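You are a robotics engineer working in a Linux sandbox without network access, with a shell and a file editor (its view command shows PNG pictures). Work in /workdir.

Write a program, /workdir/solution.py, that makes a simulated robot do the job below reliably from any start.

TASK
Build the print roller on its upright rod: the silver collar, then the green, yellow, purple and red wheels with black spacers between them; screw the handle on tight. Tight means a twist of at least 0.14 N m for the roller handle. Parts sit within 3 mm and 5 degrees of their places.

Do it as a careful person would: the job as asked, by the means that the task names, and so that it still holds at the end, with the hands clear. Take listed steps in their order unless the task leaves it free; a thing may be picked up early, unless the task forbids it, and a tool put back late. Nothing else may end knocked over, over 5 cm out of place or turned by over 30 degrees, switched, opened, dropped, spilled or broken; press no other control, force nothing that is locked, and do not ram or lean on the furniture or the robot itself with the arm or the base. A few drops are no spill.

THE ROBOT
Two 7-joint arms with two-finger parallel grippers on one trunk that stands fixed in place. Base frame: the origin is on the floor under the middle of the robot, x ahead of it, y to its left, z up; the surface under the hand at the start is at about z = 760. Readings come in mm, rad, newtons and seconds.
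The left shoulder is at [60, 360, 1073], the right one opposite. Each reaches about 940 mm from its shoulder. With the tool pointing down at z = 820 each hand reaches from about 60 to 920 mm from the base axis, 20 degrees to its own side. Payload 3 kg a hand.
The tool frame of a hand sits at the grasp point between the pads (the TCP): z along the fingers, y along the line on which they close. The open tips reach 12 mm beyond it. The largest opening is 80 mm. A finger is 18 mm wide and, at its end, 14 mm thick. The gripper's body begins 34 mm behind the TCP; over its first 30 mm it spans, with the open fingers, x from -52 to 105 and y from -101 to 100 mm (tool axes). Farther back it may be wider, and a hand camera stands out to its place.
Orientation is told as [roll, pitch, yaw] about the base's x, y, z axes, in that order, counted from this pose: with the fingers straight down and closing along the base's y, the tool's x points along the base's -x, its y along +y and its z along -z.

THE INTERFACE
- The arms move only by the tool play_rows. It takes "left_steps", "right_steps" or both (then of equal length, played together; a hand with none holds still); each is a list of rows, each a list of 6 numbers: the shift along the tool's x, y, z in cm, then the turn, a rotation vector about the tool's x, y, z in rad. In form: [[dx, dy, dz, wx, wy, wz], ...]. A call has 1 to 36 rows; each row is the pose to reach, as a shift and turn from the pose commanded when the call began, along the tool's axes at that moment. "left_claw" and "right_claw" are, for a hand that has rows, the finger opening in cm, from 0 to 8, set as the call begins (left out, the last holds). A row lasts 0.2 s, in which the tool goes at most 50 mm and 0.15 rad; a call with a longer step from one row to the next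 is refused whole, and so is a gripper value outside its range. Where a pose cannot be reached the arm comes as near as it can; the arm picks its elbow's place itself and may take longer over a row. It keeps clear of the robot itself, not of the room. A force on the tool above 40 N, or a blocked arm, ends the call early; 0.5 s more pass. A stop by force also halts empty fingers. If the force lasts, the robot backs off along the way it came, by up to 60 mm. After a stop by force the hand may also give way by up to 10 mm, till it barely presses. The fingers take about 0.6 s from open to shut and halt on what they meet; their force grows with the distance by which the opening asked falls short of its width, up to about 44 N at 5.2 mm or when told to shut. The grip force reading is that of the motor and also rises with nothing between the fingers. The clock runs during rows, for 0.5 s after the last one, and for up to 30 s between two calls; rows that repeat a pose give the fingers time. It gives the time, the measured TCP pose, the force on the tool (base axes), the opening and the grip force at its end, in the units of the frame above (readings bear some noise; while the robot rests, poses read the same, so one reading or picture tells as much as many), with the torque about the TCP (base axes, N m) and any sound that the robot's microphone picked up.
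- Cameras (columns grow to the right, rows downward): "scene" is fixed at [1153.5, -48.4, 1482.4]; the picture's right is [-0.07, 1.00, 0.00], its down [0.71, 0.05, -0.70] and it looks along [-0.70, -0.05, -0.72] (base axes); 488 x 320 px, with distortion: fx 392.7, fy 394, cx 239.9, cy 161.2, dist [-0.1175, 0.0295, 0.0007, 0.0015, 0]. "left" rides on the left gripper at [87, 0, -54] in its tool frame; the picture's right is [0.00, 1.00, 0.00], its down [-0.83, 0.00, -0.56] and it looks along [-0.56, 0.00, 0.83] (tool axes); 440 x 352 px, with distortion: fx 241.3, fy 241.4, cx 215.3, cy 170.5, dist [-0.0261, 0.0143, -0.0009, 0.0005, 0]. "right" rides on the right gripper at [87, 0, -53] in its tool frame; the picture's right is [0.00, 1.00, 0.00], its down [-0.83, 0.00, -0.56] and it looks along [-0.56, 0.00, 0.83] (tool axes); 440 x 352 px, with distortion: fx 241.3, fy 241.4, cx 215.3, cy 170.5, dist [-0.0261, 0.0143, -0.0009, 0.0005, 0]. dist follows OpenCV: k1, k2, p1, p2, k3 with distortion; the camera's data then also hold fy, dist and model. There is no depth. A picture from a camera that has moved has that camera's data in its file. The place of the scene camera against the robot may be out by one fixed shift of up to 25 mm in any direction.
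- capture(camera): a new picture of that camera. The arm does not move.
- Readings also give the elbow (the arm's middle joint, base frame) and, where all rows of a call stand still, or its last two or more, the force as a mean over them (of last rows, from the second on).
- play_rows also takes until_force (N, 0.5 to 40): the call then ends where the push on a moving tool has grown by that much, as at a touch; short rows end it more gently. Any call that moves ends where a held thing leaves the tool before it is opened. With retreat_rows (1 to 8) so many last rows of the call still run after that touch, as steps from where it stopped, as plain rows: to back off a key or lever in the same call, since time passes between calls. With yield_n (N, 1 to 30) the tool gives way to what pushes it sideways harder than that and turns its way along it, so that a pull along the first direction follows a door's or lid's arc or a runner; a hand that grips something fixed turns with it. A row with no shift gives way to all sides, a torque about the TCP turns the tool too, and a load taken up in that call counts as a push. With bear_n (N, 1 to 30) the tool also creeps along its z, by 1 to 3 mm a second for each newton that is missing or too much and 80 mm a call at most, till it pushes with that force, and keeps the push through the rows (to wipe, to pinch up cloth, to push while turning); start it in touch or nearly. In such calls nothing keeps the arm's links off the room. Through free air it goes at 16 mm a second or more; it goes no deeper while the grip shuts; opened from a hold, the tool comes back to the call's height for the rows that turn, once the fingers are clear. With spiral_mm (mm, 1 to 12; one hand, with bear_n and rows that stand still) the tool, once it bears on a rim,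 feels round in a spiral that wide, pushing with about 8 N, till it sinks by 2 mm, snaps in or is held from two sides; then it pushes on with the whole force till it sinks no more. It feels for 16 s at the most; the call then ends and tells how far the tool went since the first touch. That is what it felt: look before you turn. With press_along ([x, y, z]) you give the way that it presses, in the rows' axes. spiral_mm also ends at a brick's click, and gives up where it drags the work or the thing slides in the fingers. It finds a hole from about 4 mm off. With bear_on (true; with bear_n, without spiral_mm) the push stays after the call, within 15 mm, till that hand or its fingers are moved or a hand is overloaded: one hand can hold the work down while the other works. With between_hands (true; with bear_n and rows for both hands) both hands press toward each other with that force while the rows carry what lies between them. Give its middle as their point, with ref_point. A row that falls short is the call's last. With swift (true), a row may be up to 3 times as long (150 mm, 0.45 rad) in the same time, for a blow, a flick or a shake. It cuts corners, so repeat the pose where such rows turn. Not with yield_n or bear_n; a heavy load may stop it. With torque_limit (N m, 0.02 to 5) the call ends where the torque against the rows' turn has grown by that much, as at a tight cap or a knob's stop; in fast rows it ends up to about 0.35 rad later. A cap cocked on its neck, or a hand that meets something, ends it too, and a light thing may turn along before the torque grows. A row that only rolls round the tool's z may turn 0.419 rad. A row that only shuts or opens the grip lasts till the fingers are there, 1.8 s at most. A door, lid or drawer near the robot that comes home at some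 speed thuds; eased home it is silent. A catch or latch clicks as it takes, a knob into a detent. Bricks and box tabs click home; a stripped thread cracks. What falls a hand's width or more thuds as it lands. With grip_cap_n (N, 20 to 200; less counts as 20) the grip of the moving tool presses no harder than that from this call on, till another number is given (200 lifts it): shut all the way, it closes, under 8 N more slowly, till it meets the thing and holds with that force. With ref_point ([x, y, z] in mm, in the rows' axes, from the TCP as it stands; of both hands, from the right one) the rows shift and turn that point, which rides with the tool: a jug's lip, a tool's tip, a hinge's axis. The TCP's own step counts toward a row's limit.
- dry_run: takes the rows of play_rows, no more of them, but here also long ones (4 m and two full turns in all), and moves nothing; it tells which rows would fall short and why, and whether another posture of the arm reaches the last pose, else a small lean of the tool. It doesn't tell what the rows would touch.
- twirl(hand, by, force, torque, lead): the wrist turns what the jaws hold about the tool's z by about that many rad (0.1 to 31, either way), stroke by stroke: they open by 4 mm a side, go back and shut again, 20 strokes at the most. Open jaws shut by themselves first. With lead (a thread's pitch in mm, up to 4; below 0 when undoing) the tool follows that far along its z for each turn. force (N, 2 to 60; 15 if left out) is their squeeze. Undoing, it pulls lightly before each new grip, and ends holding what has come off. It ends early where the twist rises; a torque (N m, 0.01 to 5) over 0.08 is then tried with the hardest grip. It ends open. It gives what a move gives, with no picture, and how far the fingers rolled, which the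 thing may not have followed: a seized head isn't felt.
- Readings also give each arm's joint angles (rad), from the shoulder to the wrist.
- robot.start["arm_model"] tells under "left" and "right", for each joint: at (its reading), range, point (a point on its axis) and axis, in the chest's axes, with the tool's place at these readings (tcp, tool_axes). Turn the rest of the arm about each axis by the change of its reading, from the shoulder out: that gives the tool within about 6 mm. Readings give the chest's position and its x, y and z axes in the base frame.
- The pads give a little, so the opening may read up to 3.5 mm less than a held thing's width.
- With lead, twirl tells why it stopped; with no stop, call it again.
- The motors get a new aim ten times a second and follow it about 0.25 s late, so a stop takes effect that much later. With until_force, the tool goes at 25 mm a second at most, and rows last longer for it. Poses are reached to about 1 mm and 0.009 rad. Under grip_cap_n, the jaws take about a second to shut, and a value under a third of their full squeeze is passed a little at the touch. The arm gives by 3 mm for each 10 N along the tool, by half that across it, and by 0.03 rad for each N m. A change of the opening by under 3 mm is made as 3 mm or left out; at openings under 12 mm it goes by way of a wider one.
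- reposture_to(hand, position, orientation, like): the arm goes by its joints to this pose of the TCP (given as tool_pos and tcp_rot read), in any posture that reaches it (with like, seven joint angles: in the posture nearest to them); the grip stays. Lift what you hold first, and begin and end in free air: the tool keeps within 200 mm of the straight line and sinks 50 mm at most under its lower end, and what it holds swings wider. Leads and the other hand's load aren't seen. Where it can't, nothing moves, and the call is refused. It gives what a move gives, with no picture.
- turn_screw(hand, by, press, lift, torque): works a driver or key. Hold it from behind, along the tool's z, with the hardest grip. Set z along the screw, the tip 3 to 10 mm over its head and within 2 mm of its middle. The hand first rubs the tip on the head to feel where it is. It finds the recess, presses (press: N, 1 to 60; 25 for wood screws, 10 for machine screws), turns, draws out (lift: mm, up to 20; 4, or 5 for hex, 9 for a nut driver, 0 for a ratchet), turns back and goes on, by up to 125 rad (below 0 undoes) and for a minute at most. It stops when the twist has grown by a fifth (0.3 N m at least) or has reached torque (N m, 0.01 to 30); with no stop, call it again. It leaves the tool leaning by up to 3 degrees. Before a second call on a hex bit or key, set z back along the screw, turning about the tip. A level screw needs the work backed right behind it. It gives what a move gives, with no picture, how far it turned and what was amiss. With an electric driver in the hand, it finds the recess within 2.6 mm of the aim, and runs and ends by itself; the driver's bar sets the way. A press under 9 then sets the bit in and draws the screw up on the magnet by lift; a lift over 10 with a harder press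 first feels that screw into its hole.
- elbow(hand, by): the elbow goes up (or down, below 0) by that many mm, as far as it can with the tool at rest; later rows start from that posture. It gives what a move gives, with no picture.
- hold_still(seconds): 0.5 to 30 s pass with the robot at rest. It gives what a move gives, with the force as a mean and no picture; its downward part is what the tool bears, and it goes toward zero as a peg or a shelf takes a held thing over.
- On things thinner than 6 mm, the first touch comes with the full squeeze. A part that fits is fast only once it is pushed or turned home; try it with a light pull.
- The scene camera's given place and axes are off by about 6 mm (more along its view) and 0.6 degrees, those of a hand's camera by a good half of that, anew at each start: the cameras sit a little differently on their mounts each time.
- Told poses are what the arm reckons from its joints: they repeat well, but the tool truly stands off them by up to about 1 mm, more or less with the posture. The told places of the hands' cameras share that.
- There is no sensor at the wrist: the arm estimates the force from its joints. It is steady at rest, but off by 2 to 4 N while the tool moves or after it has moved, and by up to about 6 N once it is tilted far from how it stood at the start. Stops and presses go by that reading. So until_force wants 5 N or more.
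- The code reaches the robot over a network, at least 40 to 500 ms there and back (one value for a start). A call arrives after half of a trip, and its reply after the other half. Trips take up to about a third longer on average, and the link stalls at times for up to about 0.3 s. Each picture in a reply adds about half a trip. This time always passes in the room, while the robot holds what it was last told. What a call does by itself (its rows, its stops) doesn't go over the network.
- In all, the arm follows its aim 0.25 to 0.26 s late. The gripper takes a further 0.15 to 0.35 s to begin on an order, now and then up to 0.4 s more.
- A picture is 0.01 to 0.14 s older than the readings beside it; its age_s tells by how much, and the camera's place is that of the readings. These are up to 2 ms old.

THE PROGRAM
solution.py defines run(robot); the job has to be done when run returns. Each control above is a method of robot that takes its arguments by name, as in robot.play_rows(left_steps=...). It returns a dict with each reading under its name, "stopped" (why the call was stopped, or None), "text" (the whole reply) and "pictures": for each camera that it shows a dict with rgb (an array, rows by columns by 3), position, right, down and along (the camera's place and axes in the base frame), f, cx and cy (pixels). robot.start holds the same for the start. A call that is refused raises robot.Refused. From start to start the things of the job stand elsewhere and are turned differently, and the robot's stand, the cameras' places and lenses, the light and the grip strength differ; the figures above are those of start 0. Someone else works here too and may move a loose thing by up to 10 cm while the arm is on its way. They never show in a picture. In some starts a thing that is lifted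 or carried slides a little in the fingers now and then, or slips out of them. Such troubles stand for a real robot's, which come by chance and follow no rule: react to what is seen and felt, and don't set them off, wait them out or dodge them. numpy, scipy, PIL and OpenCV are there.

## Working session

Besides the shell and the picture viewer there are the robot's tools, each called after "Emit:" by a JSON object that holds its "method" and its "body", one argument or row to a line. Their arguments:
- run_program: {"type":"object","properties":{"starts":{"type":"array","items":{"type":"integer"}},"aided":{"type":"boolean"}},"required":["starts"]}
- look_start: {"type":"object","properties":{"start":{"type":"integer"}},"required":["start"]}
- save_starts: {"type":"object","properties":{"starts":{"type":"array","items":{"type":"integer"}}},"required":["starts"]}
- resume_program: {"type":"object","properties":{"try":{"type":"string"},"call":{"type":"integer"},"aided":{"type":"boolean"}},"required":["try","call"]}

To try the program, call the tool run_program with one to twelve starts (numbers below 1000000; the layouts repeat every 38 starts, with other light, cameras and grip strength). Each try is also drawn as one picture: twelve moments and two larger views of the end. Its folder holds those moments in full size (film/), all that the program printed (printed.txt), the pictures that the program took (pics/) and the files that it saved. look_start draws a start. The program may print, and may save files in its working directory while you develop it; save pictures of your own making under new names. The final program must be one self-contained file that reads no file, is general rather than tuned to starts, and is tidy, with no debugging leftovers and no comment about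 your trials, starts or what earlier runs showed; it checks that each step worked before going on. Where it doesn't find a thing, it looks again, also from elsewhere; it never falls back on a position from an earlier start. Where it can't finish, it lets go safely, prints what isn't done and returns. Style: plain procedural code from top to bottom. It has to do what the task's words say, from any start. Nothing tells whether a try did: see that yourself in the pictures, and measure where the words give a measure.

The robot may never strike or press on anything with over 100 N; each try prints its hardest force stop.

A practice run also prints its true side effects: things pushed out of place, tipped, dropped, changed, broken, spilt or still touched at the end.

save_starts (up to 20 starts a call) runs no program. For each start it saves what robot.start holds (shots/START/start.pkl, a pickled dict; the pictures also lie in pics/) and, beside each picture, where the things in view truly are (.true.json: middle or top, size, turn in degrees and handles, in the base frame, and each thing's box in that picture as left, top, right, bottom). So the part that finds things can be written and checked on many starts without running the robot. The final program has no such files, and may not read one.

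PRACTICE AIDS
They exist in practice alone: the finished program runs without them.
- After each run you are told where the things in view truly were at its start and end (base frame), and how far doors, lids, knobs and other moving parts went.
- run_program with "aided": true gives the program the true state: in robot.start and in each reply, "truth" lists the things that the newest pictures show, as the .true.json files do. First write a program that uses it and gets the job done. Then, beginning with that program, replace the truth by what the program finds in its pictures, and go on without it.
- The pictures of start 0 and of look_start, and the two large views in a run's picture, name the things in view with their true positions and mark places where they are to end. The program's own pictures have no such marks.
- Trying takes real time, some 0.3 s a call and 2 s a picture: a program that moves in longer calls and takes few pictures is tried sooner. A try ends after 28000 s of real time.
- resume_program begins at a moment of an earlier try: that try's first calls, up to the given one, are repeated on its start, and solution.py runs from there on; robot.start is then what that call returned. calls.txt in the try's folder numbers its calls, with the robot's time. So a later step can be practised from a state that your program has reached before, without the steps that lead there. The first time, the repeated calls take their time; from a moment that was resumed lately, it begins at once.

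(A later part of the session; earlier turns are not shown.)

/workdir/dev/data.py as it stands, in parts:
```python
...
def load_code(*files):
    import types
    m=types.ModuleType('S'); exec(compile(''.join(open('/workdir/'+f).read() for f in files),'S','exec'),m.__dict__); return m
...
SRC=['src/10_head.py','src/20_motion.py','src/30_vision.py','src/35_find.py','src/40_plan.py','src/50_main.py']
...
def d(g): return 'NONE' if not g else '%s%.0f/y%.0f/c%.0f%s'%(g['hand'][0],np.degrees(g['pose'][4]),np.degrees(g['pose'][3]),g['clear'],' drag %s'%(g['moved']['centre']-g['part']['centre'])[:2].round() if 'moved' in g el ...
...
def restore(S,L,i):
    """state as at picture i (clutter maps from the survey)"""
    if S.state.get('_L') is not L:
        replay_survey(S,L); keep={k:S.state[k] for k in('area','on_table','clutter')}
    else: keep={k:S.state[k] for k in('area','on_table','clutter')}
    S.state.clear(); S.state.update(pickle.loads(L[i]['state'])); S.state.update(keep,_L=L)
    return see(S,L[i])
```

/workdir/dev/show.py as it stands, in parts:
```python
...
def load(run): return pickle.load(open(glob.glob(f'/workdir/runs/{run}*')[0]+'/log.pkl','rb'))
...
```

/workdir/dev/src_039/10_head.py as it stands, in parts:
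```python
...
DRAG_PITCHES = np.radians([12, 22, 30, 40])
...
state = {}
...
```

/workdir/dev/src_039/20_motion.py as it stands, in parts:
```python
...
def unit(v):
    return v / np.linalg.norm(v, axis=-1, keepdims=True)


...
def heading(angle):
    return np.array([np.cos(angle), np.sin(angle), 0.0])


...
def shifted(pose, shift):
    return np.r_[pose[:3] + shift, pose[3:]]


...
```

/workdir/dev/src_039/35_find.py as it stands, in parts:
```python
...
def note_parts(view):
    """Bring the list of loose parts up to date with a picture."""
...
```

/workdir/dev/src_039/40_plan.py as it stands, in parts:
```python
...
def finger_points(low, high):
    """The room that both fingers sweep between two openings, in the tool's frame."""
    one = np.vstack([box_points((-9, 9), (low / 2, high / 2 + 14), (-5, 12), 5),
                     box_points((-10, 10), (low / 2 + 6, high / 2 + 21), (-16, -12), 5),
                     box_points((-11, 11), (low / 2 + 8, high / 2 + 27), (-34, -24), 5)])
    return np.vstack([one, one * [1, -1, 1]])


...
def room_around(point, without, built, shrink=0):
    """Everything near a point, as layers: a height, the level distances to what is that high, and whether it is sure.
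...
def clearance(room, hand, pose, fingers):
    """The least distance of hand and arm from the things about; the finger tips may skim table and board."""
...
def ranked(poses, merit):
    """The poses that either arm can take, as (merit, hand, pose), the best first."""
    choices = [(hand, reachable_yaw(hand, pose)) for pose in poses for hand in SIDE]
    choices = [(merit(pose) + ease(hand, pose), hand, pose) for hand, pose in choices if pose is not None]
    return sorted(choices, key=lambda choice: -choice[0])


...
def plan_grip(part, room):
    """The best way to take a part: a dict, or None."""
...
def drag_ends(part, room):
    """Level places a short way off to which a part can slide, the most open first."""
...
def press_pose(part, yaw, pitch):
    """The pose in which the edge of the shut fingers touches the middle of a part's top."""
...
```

Emit:
{"method": "run_program", "body": {
  "starts": [90,52,128,166,85,57,98],
  "aided": true
}}

```text
start 90: the program ran to its end; ended at 719 s after 311 calls; force stops 0; side effects: none; picture: runs/039_start90/film.png
truly, at the start (base frame, mm): collar middle [585.0, -145.0, 774.0], turned -90.0 degrees; print wheel middle [695.0, -150.0, 779.0], turned -90.0 degrees; spacer ring middle [561.0, -41.0, 774.0], turned -103.0 degrees; print wheel middle [690.0, 250.0, 779.0], turned -90.0 degrees; spacer ring middle [527.0, 93.0, 774.0], turned 176.0 degrees; print wheel middle [713.0, -51.0, 779.0], turned -89.0 degrees; spacer ring middle [747.0, 104.0, 772.0], turned 88.0 degrees; print wheel middle [685.0, 160.0, 779.0], turned -90.0 degrees; roller handle middle [576.0, 13.0, 784.0], turned -145.0 degrees; roller rod middle [695.0, 50.0, 870.0], turned -90.0 degrees; roller work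 board middle [625.0, 50.0, 782.0], turned -90.0 degrees
truly, at the end (base frame, mm): print wheel middle [695.0, 50.0, 859.0], turned -83.0 degrees; print wheel middle [695.0, 50.0, 889.0], turned -141.0 degrees; print wheel middle [695.0, 50.0, 919.0], turned -105.0 degrees; print wheel middle [695.0, 50.0, 949.0], turned -77.0 degrees; roller handle middle [695.0, 50.0, 995.0], turned -120.0 degrees
Done: the roller is built and its handle is tightened to about 0.46 N m.
real 2803 s, cpu 93 s, 54 pictures

start 52: the program ran to its end; ended at 786 s after 310 calls; force stops 0; side effects: none; picture: runs/039_start52/film.png
truly, at the start (base frame, mm): collar middle [585.0, -145.0, 774.0], turned -90.0 degrees; print wheel middle [695.0, -150.0, 779.0], turned -90.0 degrees; spacer ring middle [561.0, -41.0, 774.0], turned -103.0 degrees; print wheel middle [690.0, 250.0, 779.0], turned -90.0 degrees; spacer ring middle [527.0, 93.0, 774.0], turned 176.0 degrees; print wheel middle [713.0, -51.0, 779.0], turned -89.0 degrees; spacer ring middle [747.0, 104.0, 772.0], turned 88.0 degrees; print wheel middle [685.0, 160.0, 779.0], turned -90.0 degrees; roller handle middle [576.0, 13.0, 784.0], turned -145.0 degrees; spare mixing cup middle [860.0, -255.0, 775.0], turned -50.0 degrees; wide flat paintbrush middle [813.0, -70.0, 794.0], turned 65.0 degrees; round paintbrush middle [872.0, -350.0, 771.0], turned 0.0 degrees; roller rod middle [695.0, 50.0, 870.0], turned -90.0 degrees; fine liner brush middle [871.0, -390.0, 770.0], turned 0.0 degrees
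truly, at the end (base frame, mm): print wheel middle [695.0, 50.0, 859.0], turned -85.0 degrees; print wheel middle [694.0, 50.0, 889.0], turned -146.0 degrees; print wheel middle [694.0, 50.0, 919.0], turned -108.0 degrees; print wheel middle [694.0, 50.0, 949.0], turned -84.0 degrees; roller handle middle [695.0, 50.0, 995.0], turned -124.0 degrees
Done: the roller is built and its handle is tightened to about 0.45 N m.
real 2838 s, cpu 111 s, 54 pictures

start 128: the program ran to its end; ended at 676 s after 307 calls; force stops 0; side effects: none; picture: runs/039_start128/film.png
truly, at the start (base frame, mm): collar middle [585.0, -145.0, 774.0], turned -90.0 degrees; print wheel middle [695.0, -150.0, 779.0], turned -90.0 degrees; spacer ring middle [561.0, -41.0, 774.0], turned -103.0 degrees; print wheel middle [690.0, 250.0, 779.0], turned -90.0 degrees; spacer ring middle [527.0, 93.0, 774.0], turned 176.0 degrees; print wheel middle [713.0, -51.0, 779.0], turned -89.0 degrees; spacer ring middle [747.0, 104.0, 772.0], turned 88.0 degrees; print wheel middle [685.0, 160.0, 779.0], turned -90.0 degrees; roller handle middle [576.0, 13.0, 784.0], turned -145.0 degrees; roller rod middle [695.0, 50.0, 870.0], turned -90.0 degrees; roller work board middle [625.0, 50.0, 782.0], turned -90.0 degrees; wide flat paintbrush middle [813.0, -70.0, 794.0], turned 65.0 degrees; bottle cap middle [820.0, 250.0, 766.0], turned -90.0 degrees
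truly, at the end (base frame, mm): print wheel middle [695.0, 50.0, 859.0], turned -91.0 degrees; print wheel middle [695.0, 50.0, 889.0], turned -153.0 degrees; print wheel middle [695.0, 50.0, 919.0], turned -113.0 degrees; print wheel middle [696.0, 50.0, 949.0], turned -89.0 degrees; roller handle middle [695.0, 50.0, 995.0], turned -128.0 degrees
Done: the roller is built and its handle is tightened to about 0.35 N m.
real 2643 s, cpu 98 s, 53 pictures

start 166: the program ran to its end; ended at 825 s after 372 calls; force stops 0; side effects: none; picture: runs/039_start166/film.png
truly, at the start (base frame, mm): collar middle [585.0, -145.0, 774.0], turned -90.0 degrees; print wheel middle [695.0, -150.0, 779.0], turned -90.0 degrees; spacer ring middle [561.0, -41.0, 774.0], turned -103.0 degrees; print wheel middle [690.0, 250.0, 779.0], turned -90.0 degrees; spacer ring middle [527.0, 93.0, 774.0], turned 176.0 degrees; print wheel middle [713.0, -51.0, 779.0], turned -89.0 degrees; spacer ring middle [747.0, 104.0, 772.0], turned 88.0 degrees; print wheel middle [685.0, 160.0, 779.0], turned -90.0 degrees; roller handle middle [576.0, 13.0, 784.0], turned -145.0 degrees; roller rod middle [695.0, 50.0, 870.0], turned -90.0 degrees; roller work board middle [625.0, 50.0, 782.0], turned -90.0 degrees; bottle cap middle [820.0, 250.0, 766.0], turned -90.0 degrees
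truly, at the end (base frame, mm): print wheel middle [696.0, 49.0, 859.0], turned -100.0 degrees; print wheel middle [696.0, 49.0, 889.0], turned -175.0 degrees; print wheel middle [696.0, 49.0, 919.0], turned -125.0 degrees; print wheel middle [696.0, 50.0, 949.0], turned -98.0 degrees; roller handle middle [696.0, 50.0, 995.0], turned -128.0 degrees
Done: the roller is built and its handle is tightened to about 0.37 N m.
real 2925 s, cpu 130 s, 65 pictures

start 85: the program ran to its end; ended at 125 s after 28 calls; force stops 0; side effects: none; picture: runs/039_start85/film.png
truly, at the start (base frame, mm): collar middle [573.0, -148.0, 774.0], turned -169.0 degrees; print wheel middle [645.0, -150.0, 779.0], turned -90.0 degrees; spacer ring middle [535.0, 149.0, 774.0], turned 22.0 degrees; print wheel middle [640.0, 250.0, 779.0], turned -90.0 degrees; spacer ring middle [645.0, -228.0, 774.0], turned 31.0 degrees; print wheel middle [645.0, -60.0, 779.0], turned -90.0 degrees; spacer ring middle [699.0, 48.0, 771.0], turned 150.0 degrees; print wheel middle [616.0, 139.0, 779.0], turned 34.0 degrees; roller handle middle [518.0, -199.0, 784.0], turned 77.0 degrees; roller rod middle [645.0, 50.0, 870.0], turned -90.0 degrees; roller work board middle [575.0, 50.0, 782.0], turned -90.0 degrees; bottle cap middle [770.0, 250.0, 766.0], turned -90.0 degrees; spare mixing cup middle [810.0, -255.0, 775.0], turned -50.0 degrees; fine liner brush middle [821.0, -390.0, 770.0], turned 0.0 degrees; round paintbrush middle [822.0, -350.0, 771.0], turned 0.0 degrees; sponge middle [780.0, -510.0, 776.0]
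truly, at the end (base frame, mm): collar middle [573.0, -148.0, 774.0], turned -169.0 degrees; print wheel middle [645.0, -150.0, 779.0], turned -90.0 degrees; print wheel middle [640.0, 250.0, 779.0], turned -90.0 degrees; spacer ring middle [645.0, -228.0, 774.0], turned 31.0 degrees; print wheel middle [645.0, -60.0, 779.0], turned -90.0 degrees; spacer ring middle [699.0, 48.0, 771.0], turned 150.0 degrees; print wheel middle [616.0, 139.0, 779.0], turned 34.0 degrees; roller handle middle [518.0, -199.0, 784.0], turned 77.0 degrees; sponge middle [780.0, -510.0, 776.0]
truly, parts that move: pen drawer slides from 0 (shut) to 320 (open) mm: 0 at the start, 0 to 0 on the way, 0 at the end
Stopped: there is no room to grip the spacer. Not done: put on the collar, put on the green wheel, put on the spacer, put on the yellow wheel, put on the spacer, put on the purple wheel, put on the spacer, put on the red wheel, put on the handle, screw the handle tight.
real 265 s, cpu 82 s, 8 pictures

start 57: the program ran to its end; ended at 655 s after 293 calls; force stops 0; side effects: none; picture: runs/039_start57/film.png
truly, at the start (base frame, mm): collar middle [607.0, -243.0, 774.0], turned 24.0 degrees; print wheel middle [693.0, -228.0, 779.0], turned -45.0 degrees; spacer ring middle [511.0, 117.0, 774.0], turned -111.0 degrees; print wheel middle [709.0, 239.0, 777.0], turned -104.0 degrees; spacer ring middle [524.0, -18.0, 774.0], turned 165.0 degrees; print wheel middle [702.0, -141.0, 779.0], turned -160.0 degrees; spacer ring middle [752.0, 43.0, 770.0], turned -69.0 degrees; print wheel middle [685.0, 60.0, 779.0], turned -90.0 degrees; roller handle middle [510.0, -228.0, 782.0], turned 67.0 degrees; roller rod middle [695.0, -50.0, 870.0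], turned -90.0 degrees; roller work board middle [625.0, -50.0, 782.0], turned -90.0 degrees; bottle cap middle [820.0, 150.0, 766.0], turned -90.0 degrees; paint jar lid middle [890.0, 165.0, 765.0], turned -70.0 degrees
truly, at the end (base frame, mm): print wheel middle [695.0, -50.0, 859.0], turned -63.0 degrees; print wheel middle [695.0, -50.0, 889.0], turned 138.0 degrees; print wheel middle [695.0, -50.0, 919.0], turned 172.0 degrees; print wheel middle [695.0, -50.0, 949.0], turned -101.0 degrees; roller handle middle [695.0, -50.0, 995.0], turned 124.0 degrees
Done: the roller is built and its handle is tightened to about 0.35 N m.
real 2648 s, cpu 81 s, 53 pictures

start 98: the program ran to its end; ended at 819 s after 322 calls; force stops 0; side effects: none; picture: runs/039_start98/film.png
truly, at the start (base frame, mm): collar middle [535.0, -195.0, 774.0], turned -90.0 degrees; print wheel middle [645.0, -200.0, 779.0], turned -90.0 degrees; spacer ring middle [535.0, 45.0, 774.0], turned -74.0 degrees; print wheel middle [640.0, 200.0, 779.0], turned -90.0 degrees; spacer ring middle [467.0, 82.0, 774.0], turned -127.0 degrees; print wheel middle [645.0, -110.0, 779.0], turned -90.0 degrees; spacer ring middle [696.0, -51.0, 773.0], turned -63.0 degrees; print wheel middle [635.0, 110.0, 779.0], turned -90.0 degrees; roller handle middle [499.0, -52.0, 784.0], turned -41.0 degrees; roller rod middle [645.0, 0.0, 870.0], turned -90.0 degrees; roller work board middle [575.0, 0.0, 782.0], turned -90.0 degrees; spare mixing cup middle [810.0, -305.0, 775.0], turned -50.0 degrees; wide flat paintbrush middle [763.0, -120.0, 794.0], turned 65.0 degrees; bottle cap middle [770.0, 200.0, 766.0], turned -90.0 degrees; round paintbrush middle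 [822.0, -400.0, 771.0], turned 0.0 degrees; fine liner brush middle [821.0, -440.0, 770.0], turned 0.0 degrees
truly, at the end (base frame, mm): print wheel middle [647.0, 0.0, 859.0], turned -27.0 degrees; print wheel middle [647.0, 0.0, 889.0], turned -153.0 degrees; print wheel middle [646.0, 0.0, 919.0], turned -100.0 degrees; print wheel middle [646.0, 0.0, 949.0], turned -89.0 degrees; roller handle middle [646.0, 0.0, 995.0], turned -122.0 degrees; sponge middle [780.0, -560.0, 776.0]
Done: the roller is built and its handle is tightened to about 0.47 N m.
real 2805 s, cpu 86 s, 56 pictures
```

```bash
cd /workdir; cp dev/final_036.py solution.py; grep -v "^  #" runs/039_start85/dbg.txt | tail -22 | cut -c1-190; echo ======; grep "^NUDGE\|^DRAG\|^GRIP\|left the tool\|^TOP.*False\|^REST\|^SHORT" runs/039_start166/dbg.txt | cut -c1-120 | awk '{k=$1 $2 $3} k!=p {print} {p=k}' | head -40
```

```text
PARTS g0.87(644,-149) c0.84(573,-146) r0.82(614,140) s0.77(697,50) p0.74(645,-59) s0.74(645,-226) s0.71(534,150) y0.65(638,250) h0.56(516,-200)
DRAG to [716.0, 127.6, 765.0] spacer left [704.78, 39.26, 790.45, 0.63, 0.52] clear 3.6 score 0.77 [0.5, 0.0, 0.87] err [-2.3, 2.0, 0.2] tilt 31
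 #24 pic7 left hover_over<take<clear_the_way
PARTS g0.87(644,-149) c0.84(573,-146) r0.78(628,131) s0.74(698,47) s0.74(645,-226) s0.71(534,150) p0.69(644,-60) y0.65(638,250) h0.56(516,-200)
EXC Traceback (most recent call last):
  File "solution.py", line 1550, in w
    try: return g(*a,**k)
                ~^^^^^^^^
  File "solution.py", line 1346, in clear_the_way
    set_down(*take(part["kind"], part["centre"]))
              ~~~~^^^^^^^^^^^^^^^^^^^^^^^^^^^^^^
  File "solution.py", line 1224, in take
    plan = hover_over(kind, near)
  File "solution.py", line 1212, in hover_over
    before, plan = plan, choose_plan(kind, near if count < 2 else centre)
                         ~~~~~~~~~~~^^^^^^^^^^^^^^^^^^^^^^^^^^^^^^^^^^^^^
  File "solution.py", line 1533, in w
    r=g(*a,**k); after(r,*a,**k); return r
  File "solution.py", line 1141, in choose_plan
    raise Stuck(f"there is no room to grip the {name_of(kind)}")
<run_path>.Stuck: there is no room to grip the spacer

======
NUDGE to [763.6, 104.2, 765.0] spacer left [753.94, 98.05, 786.39, 1.33, 0.52] clear 12.0 score 0.72 [0.53, 0.0, 0.85] e
NUDGE to [758.7, 103.7, 765.0] spacer left [748.17, 97.6, 786.48, 1.33, 0.7] clear 8.8 score 0.77 [0.57, 0.03, 0.82] err
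DRAG to [798.7, 173.0, 765.0] spacer left [758.31, 101.99, 784.89, 1.33, 0.52] clear 4.6 score 0.77 [0.0, 0.0, 1.0] err 
DRAG to [779.8, 181.2, 765.0] spacer left [758.98, 100.05, 784.44, 1.19, 0.38] clear 3.6 score 0.77 [0.0, 0.0, 1.0] err 
GRIP spacer left [779.78, 181.24, 775.82, -3.42, 0.42] clear 4.3 score 0.77 [0.0, 0.0, 1.0] err [18.8, 77.2, 0.0] tilt 0
REST [557.02, 219.6, 785.47, -3.18, 0.43]
GRIP collar right [585.69, -143.66, 785.12, 3.28, 0.75] clear 14.4 score 0.75 [0.0, 0.0, 1.0] err [0.7, 1.3, 0.0] tilt 0
GRIP green right [695.55, -150.26, 785.13, 3.28, 0.75] clear 14.6 score 0.83 [0.0, 0.0, 1.0] err [0.6, -0.3, 0.0] tilt 0
  #83 t218 r slide<pinch<take [695.4, -150.9, 825.9] [-0.0, 0.75, -3.01] F [0.4, -1.3, -1.4] Tz 0.08 0.12 gap 42.0 STOP 
GRIP green right [695.22, -150.5, 785.27, 3.56, 0.75] clear 16.2 score 0.79 [0.0, 0.0, 1.0] err [0.2, -0.5, 0.2] tilt 0
  #93 t234 r put_on_rod<add [694.6, -151.7, 963.4] [-0.0, 0.75, -2.73] F [1.3, -0.8, -2.0] Tz 0.28 0.22 gap 0.0 STOP sto
GRIP green right [692.78, -133.45, 785.12, 3.56, 0.75] clear 14.4 score 0.87 [0.0, 0.0, 1.0] err [3.8, -0.4, 0.0] tilt 0
  #104 t261 r slide<pinch<take [688.8, -133.2, 825.1] [0.0, 0.75, -2.72] F [1.3, -0.4, -1.9] Tz 0.24 0.17 gap 42.0 STOP 
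GRIP green right [689.55, -133.35, 785.26, 3.14, 0.75] clear 11.4 score 0.84 [0.0, 0.0, 1.0] err [0.5, -0.3, 0.1] tilt 0
GRIP spacer left [558.81, 218.84, 785.11, -3.14, 0.52] clear 14.6 score 0.80 [0.0, 0.0, 1.0] err [1.8, -1.2, 0.0] tilt 0
GRIP yellow left [691.15, 250.0, 785.08, -2.44, 0.52] clear 13.8 score 0.70 [0.0, 0.0, 1.0] err [1.1, -0.0, -0.0] tilt 0
GRIP spacer left [528.12, 92.83, 785.09, -3.42, 0.52] clear 14.4 score 0.84 [0.0, 0.0, 1.0] err [1.1, -0.2, -0.1] tilt 0
GRIP purple right [712.79, -51.13, 785.25, 3.7, 0.52] clear 9.6 score 0.71 [0.0, 0.0, 1.0] err [-0.2, -0.1, 0.2] tilt 0
  #188 t416 r put_on_rod<add [712.6, -51.4, 967.2] [0.0, 0.52, -2.58] F [0.3, -0.6, -1.0] Tz 0.04 0.25 gap 0.0 STOP stop
GRIP purple right [715.74, -49.31, 785.12, 3.7, 0.52] clear 6.0 score 0.79 [0.0, 0.0, 1.0] err [3.7, -0.3, 0.0] tilt 0
GRIP spacer left [564.17, -41.51, 785.07, -1.33, 0.52] clear 7.4 score 0.75 [0.0, 0.0, 1.0] err [3.2, -0.5, -0.0] tilt 0
GRIP red left [686.37, 159.79, 785.1, -3.56, 0.52] clear 14.4 score 0.82 [0.0, 0.0, 1.0] err [1.4, -0.2, 0.0] tilt 0
GRIP handle right [567.15, 3.38, 787.59, 0.61, -0.36] clear 39.3 score 0.53 [-0.82, -0.57, -0.08] err [-1.0, 0.2, 0.2] t
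REST [617.55, -181.75, 814.82, -1.99, 1.3]
GRIP handle right [618.15, -181.19, 826.89, 3.14, 0.52] clear 101.1 score 0.60 [0.0, 0.0, 1.0] err [40.1, -190.2, -20.0]
```

```bash
cd /workdir; cat > /tmp/t5.py <<'E'
import sys,time; sys.path.insert(0,'/workdir/dev')
from data import *
S=load_code(*SRC)
L=pickle.load(open('/workdir/runs/039_start85/log.pkl','rb'))
v=restore(S,L,7); S.note_parts(v); S.state['failed']=[]
print('rod',S.state['rod'].round(1),'board',S.state['board'])
for p in S.state['parts']: print(p['kind'],p['centre'].round(1),p['axis'].round(2),round(p['score'],2))
p=min(S.state['parts'],key=lambda p:np.linalg.norm(p['centre']-[698,47,771]))
print([ (t['name'],t['centre']) for t in L[7]['truth'] if t['name']=='print wheel'])
for sh in(0,5,12,40):
    room=S.room_around(p['centre'],p,[],sh); shut,apart=S.finger_points(0,0),S.finger_points(40,40); out=[]
    poses=[S.press_pose(p,y,q) for y in S.YAWS for q in S.DRAG_PITCHES[1:] if S.heading(y)[:2]@S.unit(p['axis'][:2])>-0.5]
    for m,h,P in S.ranked(poses,lambda q:0):
        c=min(S.clearance(room,h,P,shut),S.clearance(room,h,S.shifted(P,45*S.UP),apart))
        if c>1: out.append((round(float(c),1),h[0],*np.degrees(P[3:]).round().tolist()))
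    E=S.drag_ends(p,room)
    print(sh,sorted(out)[::-1][:8]); print('   ends',len(E),[((m['centre']-p['centre'])[:2].round().tolist(),d(S.plan_grip(m,room))) for m in E[:12]])
E
python3 /tmp/t5.py
```

```text
rod [645.3  49.6 972. ] board (array([575.27161304,  49.48609273]), np.float64(0.0013370286030397944))
green [ 644.3 -149.   779. ] [0. 0. 1.] 0.87
collar [ 572.8 -145.8  774. ] [0. 0. 1.] 0.84
red [627.9 130.5 793.7] [0.93 0.36 0.  ] 0.78
spacer [698.1  46.8 770.9] [0.48 0.06 0.88] 0.74
spacer [ 645.4 -226.2  774. ] [0. 0. 1.] 0.74
spacer [533.6 150.1 774. ] [0. 0. 1.] 0.71
purple [644.2 -59.9 779.1] [0. 0. 1.] 0.69
yellow [637.7 250.4 779. ] [0. 0. 1.] 0.65
handle [ 515.8 -200.3  783.2] [0.25 0.97 0.02] 0.56
[('print wheel', [645.0, -150.0, 779.0]), ('print wheel', [640.0, 250.0, 779.0]), ('print wheel', [645.0, -60.0, 779.0]), ('print wheel', [616.0, 139.0, 779.0])]
0 [(3.4, 'r', -60.0, 30.0), (3.2, 'r', -52.0, 30.0), (2.7, 'r', -60.0, 40.0), (2.7, 'l', 28.0, 30.0), (2.0, 'l', 36.0, 30.0)]
   ends 4 [([19.0, -46.0], 'NONE'), ([30.0, -74.0], 'NONE'), ([11.0, -28.0], 'NONE'), ([15.0, 26.0], 'NONE')]
5 [(4.4, 'r', -60.0, 30.0), (4.4, 'l', 28.0, 30.0), (3.6, 'r', -60.0, 40.0), (3.2, 'r', -52.0, 30.0), (2.0, 'l', 36.0, 30.0)]
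   ends 19 [([28.0, -10.0], 'NONE'), ([30.0, -2.0], 'l-23/y-148/c2'), ([24.0, -18.0], 'NONE'), ([18.0, -24.0], 'NONE'), ([19.0, 78.0], 'l24/y-4/c4'), ([19.0, -46.0], 'NONE'), ([29.0, 6.0], 'l-23/y-148/c2'), ([31.0, -39.0], 'NONE'), ([40.0, -29.0], 'NONE'), ([49.0, 10.0], 'NONE'), ([11.0, -28.0], 'NONE'), ([26.0, 14.0], 'l-23/y-156/c3')]
12 [(7.8, 'r', -52.0, 30.0), (5.8, 'r', -60.0, 30.0), (4.4, 'l', 28.0, 30.0), (3.6, 'r', -60.0, 40.0), (2.0, 'l', 36.0, 30.0)]
   ends 25 [([40.0, 69.0], 'l30/y60/c11'), ([19.0, 78.0], 'l24/y4/c6'), ([36.0, 35.0], 'l24/y44/c3'), ([58.0, 56.0], 'l30/y60/c9'), ([25.0, 43.0], 'l-23/y-164/c3'), ([44.0, 23.0], 'l43/y60/c3'), ([30.0, -2.0], 'l24/y36/c2'), ([19.0, -46.0], 'NONE'), ([28.0, -10.0], 'l30/y44/c2'), ([29.0, 6.0], 'l24/y36/c3'), ([26.0, 14.0], 'l24/y28/c3'), ([31.0, -39.0], 'NONE')]
40 [(9.4, 'r', -60.0, 40.0), (8.8, 'r', -52.0, 30.0), (6.2, 'l', 28.0, 30.0), (5.8, 'r', -60.0, 30.0), (2.0, 'l', 36.0, 30.0)]
   ends 29 [([80.0, -6.0], 'l24/y68/c10'), ([78.0, 17.0], 'l30/y68/c14'), ([75.0, -27.0], 'r30/y196/c1'), ([71.0, 38.0], 'l30/y76/c14'), ([65.0, -47.0], 'r24/y188/c4'), ([58.0, 56.0], 'l30/y60/c14'), ([49.0, -63.0], 'r30/y-60/c14'), ([50.0, -3.0], 'l30/y60/c12'), ([40.0, 69.0], 'l30/y36/c14'), ([47.0, -17.0], 'l30/y60/c7'), ([49.0, 10.0], 'l30/y52/c13'), ([44.0, 23.0], 'l24/y44/c12')]
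```

```bash
cd /workdir; ls; ls dev src; wc -l src/*.py; md5sum solution.py dev/final_036.py; cat dev/build.sh
```

```text
dev
pics
runs
shots
solution.py
src
start0
dev:
aided_main.py
build.sh
cam.py
collect.py
data.py
det.py
exp42.py
exp_main.py
expdrag.py
expnudge.py
final_036.py
kin.py
lib0.py
mont.py
pl.py
push.py
shim.py
show.py
src_018
src_020
src_023
src_026
src_029
src_029b
src_034
src_035
src_036
src_039
summ.py

src:
10_head.py
20_motion.py
30_vision.py
35_find.py
40_plan.py
50_main.py
   55 src/10_head.py
  178 src/20_motion.py
  144 src/30_vision.py
  320 src/35_find.py
  349 src/40_plan.py
  442 src/50_main.py
 1488 total
7bdd19d04f50718c8e8f6b860d012898  solution.py
7bdd19d04f50718c8e8f6b860d012898  dev/final_036.py
#!/bin/bash
cd /workdir; cat "$@" > solution.py; python3 -c "import solution"
```

```bash
cd /workdir; cat /tmp/t5.py; cat dev/data.py
```

```text
import sys,time; sys.path.insert(0,'/workdir/dev')
from data import *
S=load_code(*SRC)
L=pickle.load(open('/workdir/runs/039_start85/log.pkl','rb'))
v=restore(S,L,7); S.note_parts(v); S.state['failed']=[]
print('rod',S.state['rod'].round(1),'board',S.state['board'])
for p in S.state['parts']: print(p['kind'],p['centre'].round(1),p['axis'].round(2),round(p['score'],2))
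p=min(S.state['parts'],key=lambda p:np.linalg.norm(p['centre']-[698,47,771]))
print([ (t['name'],t['centre']) for t in L[7]['truth'] if t['name']=='print wheel'])
for sh in(0,5,12,40):
    room=S.room_around(p['centre'],p,[],sh); shut,apart=S.finger_points(0,0),S.finger_points(40,40); out=[]
    poses=[S.press_pose(p,y,q) for y in S.YAWS for q in S.DRAG_PITCHES[1:] if S.heading(y)[:2]@S.unit(p['axis'][:2])>-0.5]
    for m,h,P in S.ranked(poses,lambda q:0):
        c=min(S.clearance(room,h,P,shut),S.clearance(room,h,S.shifted(P,45*S.UP),apart))
        if c>1: out.append((round(float(c),1),h[0],*np.degrees(P[3:]).round().tolist()))
    E=S.drag_ends(p,room)
    print(sh,sorted(out)[::-1][:8]); print('   ends',len(E),[((m['centre']-p['centre'])[:2].round().tolist(),d(S.plan_grip(m,room))) for m in E[:12]])
import pickle,glob,re,numpy as np,sys
sys.path.insert(0,'/workdir'); sys.path.insert(0,'/workdir/dev')
from show import sheet
def logs(*pre):
    out={}
    for p in pre:
        for d in sorted(glob.glob(f'/workdir/runs/{p}_start*'),key=lambda d:int(d.split('start')[-1])):
            try: out[int(d.split('start')[-1])]=pickle.load(open(d+'/log.pkl','rb'))
            except FileNotFoundError: pass
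    return out
def parts_of(truth):
    out=[]; W=sorted([t for t in truth if t['name']=='print wheel'],key=lambda t:t['centre'][1])
    for t in truth:
        k={'collar':'collar','spacer ring':'spacer','roller handle':'handle','print wheel':'wheel'}.get(t['name'])
        if k: out.append((k,np.array(t['centre']),t['tilt']))
    return out
def rod_of(L):
    return next(np.array(t['centre']) for l in L for t in l['truth'] or [] if t['name']=='roller rod')
def layout(L):
    P=[]
    for l in L:
        if l['tag'] in('high','low'):
            for p in parts_of(l['truth']):
                if all(q[0]!=p[0] or np.linalg.norm(q[1]-p[1])>12 for q in P): P.append(p)
    W=sorted([p for p in P if p[0]=='wheel'],key=lambda p:p[1][1])
    return [p for p in P if p[0]!='wheel']+[(k,*p[1:]) for k,p in zip(['green','purple','red','yellow'],W)]
def load_code(*files):
    import types
    m=types.ModuleType('S'); exec(compile(''.join(open('/workdir/'+f).read() for f in files),'S','exec'),m.__dict__); return m
def setup(S,l):
    S.take_readings(l['read'])
def calib(S,L):
    S.state.clear(); out=[]
    for l in L:
        if l['tag']=='high': setup(S,l); out.append(S.calibrate(l['cam'],l['pic']))
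    return out
SRC=['src/10_head.py','src/20_motion.py','src/30_vision.py','src/35_find.py','src/40_plan.py','src/50_main.py']
class Fake:
    def capture(s,camera): return {'pictures':{camera:s.pic}}
def see(S,l):
    setup(S,l); f=Fake(); f.pic=l['pic']; S.state['robot']=f; return S.look(l['cam'])
def draw(S,v,parts,k=2):
    import cv2
    im=cv2.resize((v['rgb']*255*(0.6+0.4*v['open'][...,None])).astype(np.uint8),None,fx=k,fy=k,interpolation=cv2.INTER_CUBIC)
    for p in parts:
        P,t,w=S.outline(p.get('shape') or S.SHAPE[p['kind']],p['centre'][None],p['axis'][None],v['eye'])
        for u in (S.project(v,P[w])+0.5)*k: cv2.circle(im,(int(u[0]),int(u[1])),0 if k<3 else 1,(255,0,255),-1)
        u=S.project(v,p['centre'])*k; cv2.putText(im,'%s %.2f'%(p['kind'][:2],p['score']),(int(u[0])+10,int(u[1])),0,0.45,(255,255,255),1)
    return im
def start(S,L):
    S.state.clear(); S.state.update(built=[],parts=[],failed=[])
    V=[see(S,l) for l in L if l['tag']=='high']
    S.state['board']=S.find_board(V); S.state['rod']=S.find_rod(V); S.note_table(V); return V
def crop(S,v,f,half=48,out=190):
    import cv2
    u=S.project(v,f['centre']); r=half*241/np.linalg.norm(v['eye']-f['centre']); k=out/2/r
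    M=np.float32([[k,0,out/2-k*u[0]],[0,k,out/2-k*u[1]]])
    im=(np.clip(cv2.warpAffine(v['rgb']*(0.6+0.4*v['open'][...,None]),M,(out,out),flags=cv2.INTER_CUBIC),0,1)*255).astype(np.uint8)
    P,t,w=S.outline(f.get('shape') or S.SHAPE[f['kind']],f['centre'][None],f['axis'][None],v['eye'])
    for q in (S.project(v,P[w])-u)*k+out/2: cv2.circle(im,(int(round(q[0])),int(round(q[1]))),0,(255,0,255),-1); 
    return im
def replay_survey(S,L):
    it=iter(L); st=pickle.loads(L[0]['state']); S.state.clear(); S.state.update(arms=st['arms'],chest=st['chest'],built=[],parts=[],failed=[])
    old=S.look_from; S.look_from=lambda *a:see(S,next(it))
    try: S.survey()
    finally: S.look_from=old
def d(g): return 'NONE' if not g else '%s%.0f/y%.0f/c%.0f%s'%(g['hand'][0],np.degrees(g['pose'][4]),np.degrees(g['pose'][3]),g['clear'],' drag %s'%(g['moved']['centre']-g['part']['centre'])[:2].round() if 'moved' in g else '')
def why(S,room,h,pose,f):
    axes=S.tool_axes(*pose[3:]); B=S.arm_balls(h,pose); out=[]
    for n,P,sk in(('f',f,12),('b',S.BODY,1.5)):
        for (be,ab,g,su),L in zip(S.distances(room,pose[:3]+P@axes.T),room[1]):
            v=np.maximum(be,ab*(sk if g else 1))
            if su: out.append((round(float(v.min())),n,int(L[0]),P[v.argmin()].astype(int).tolist()))
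    for (be,ab,g,su),L in zip(S.distances(room,B),room[1]):
        v=np.hypot(be,np.maximum(ab,0))-B[:,3]-3; out.append((round(float(v.min())),'a',int(L[0]),int(v.argmin())))
    return min(out,key=lambda o:o[0])
def restore(S,L,i):
    """state as at picture i (clutter maps from the survey)"""
    if S.state.get('_L') is not L:
        replay_survey(S,L); keep={k:S.state[k] for k in('area','on_table','clutter')}
    else: keep={k:S.state[k] for k in('area','on_table','clutter')}
    S.state.clear(); S.state.update(pickle.loads(L[i]['state'])); S.state.update(keep,_L=L)
    return see(S,L[i])
```

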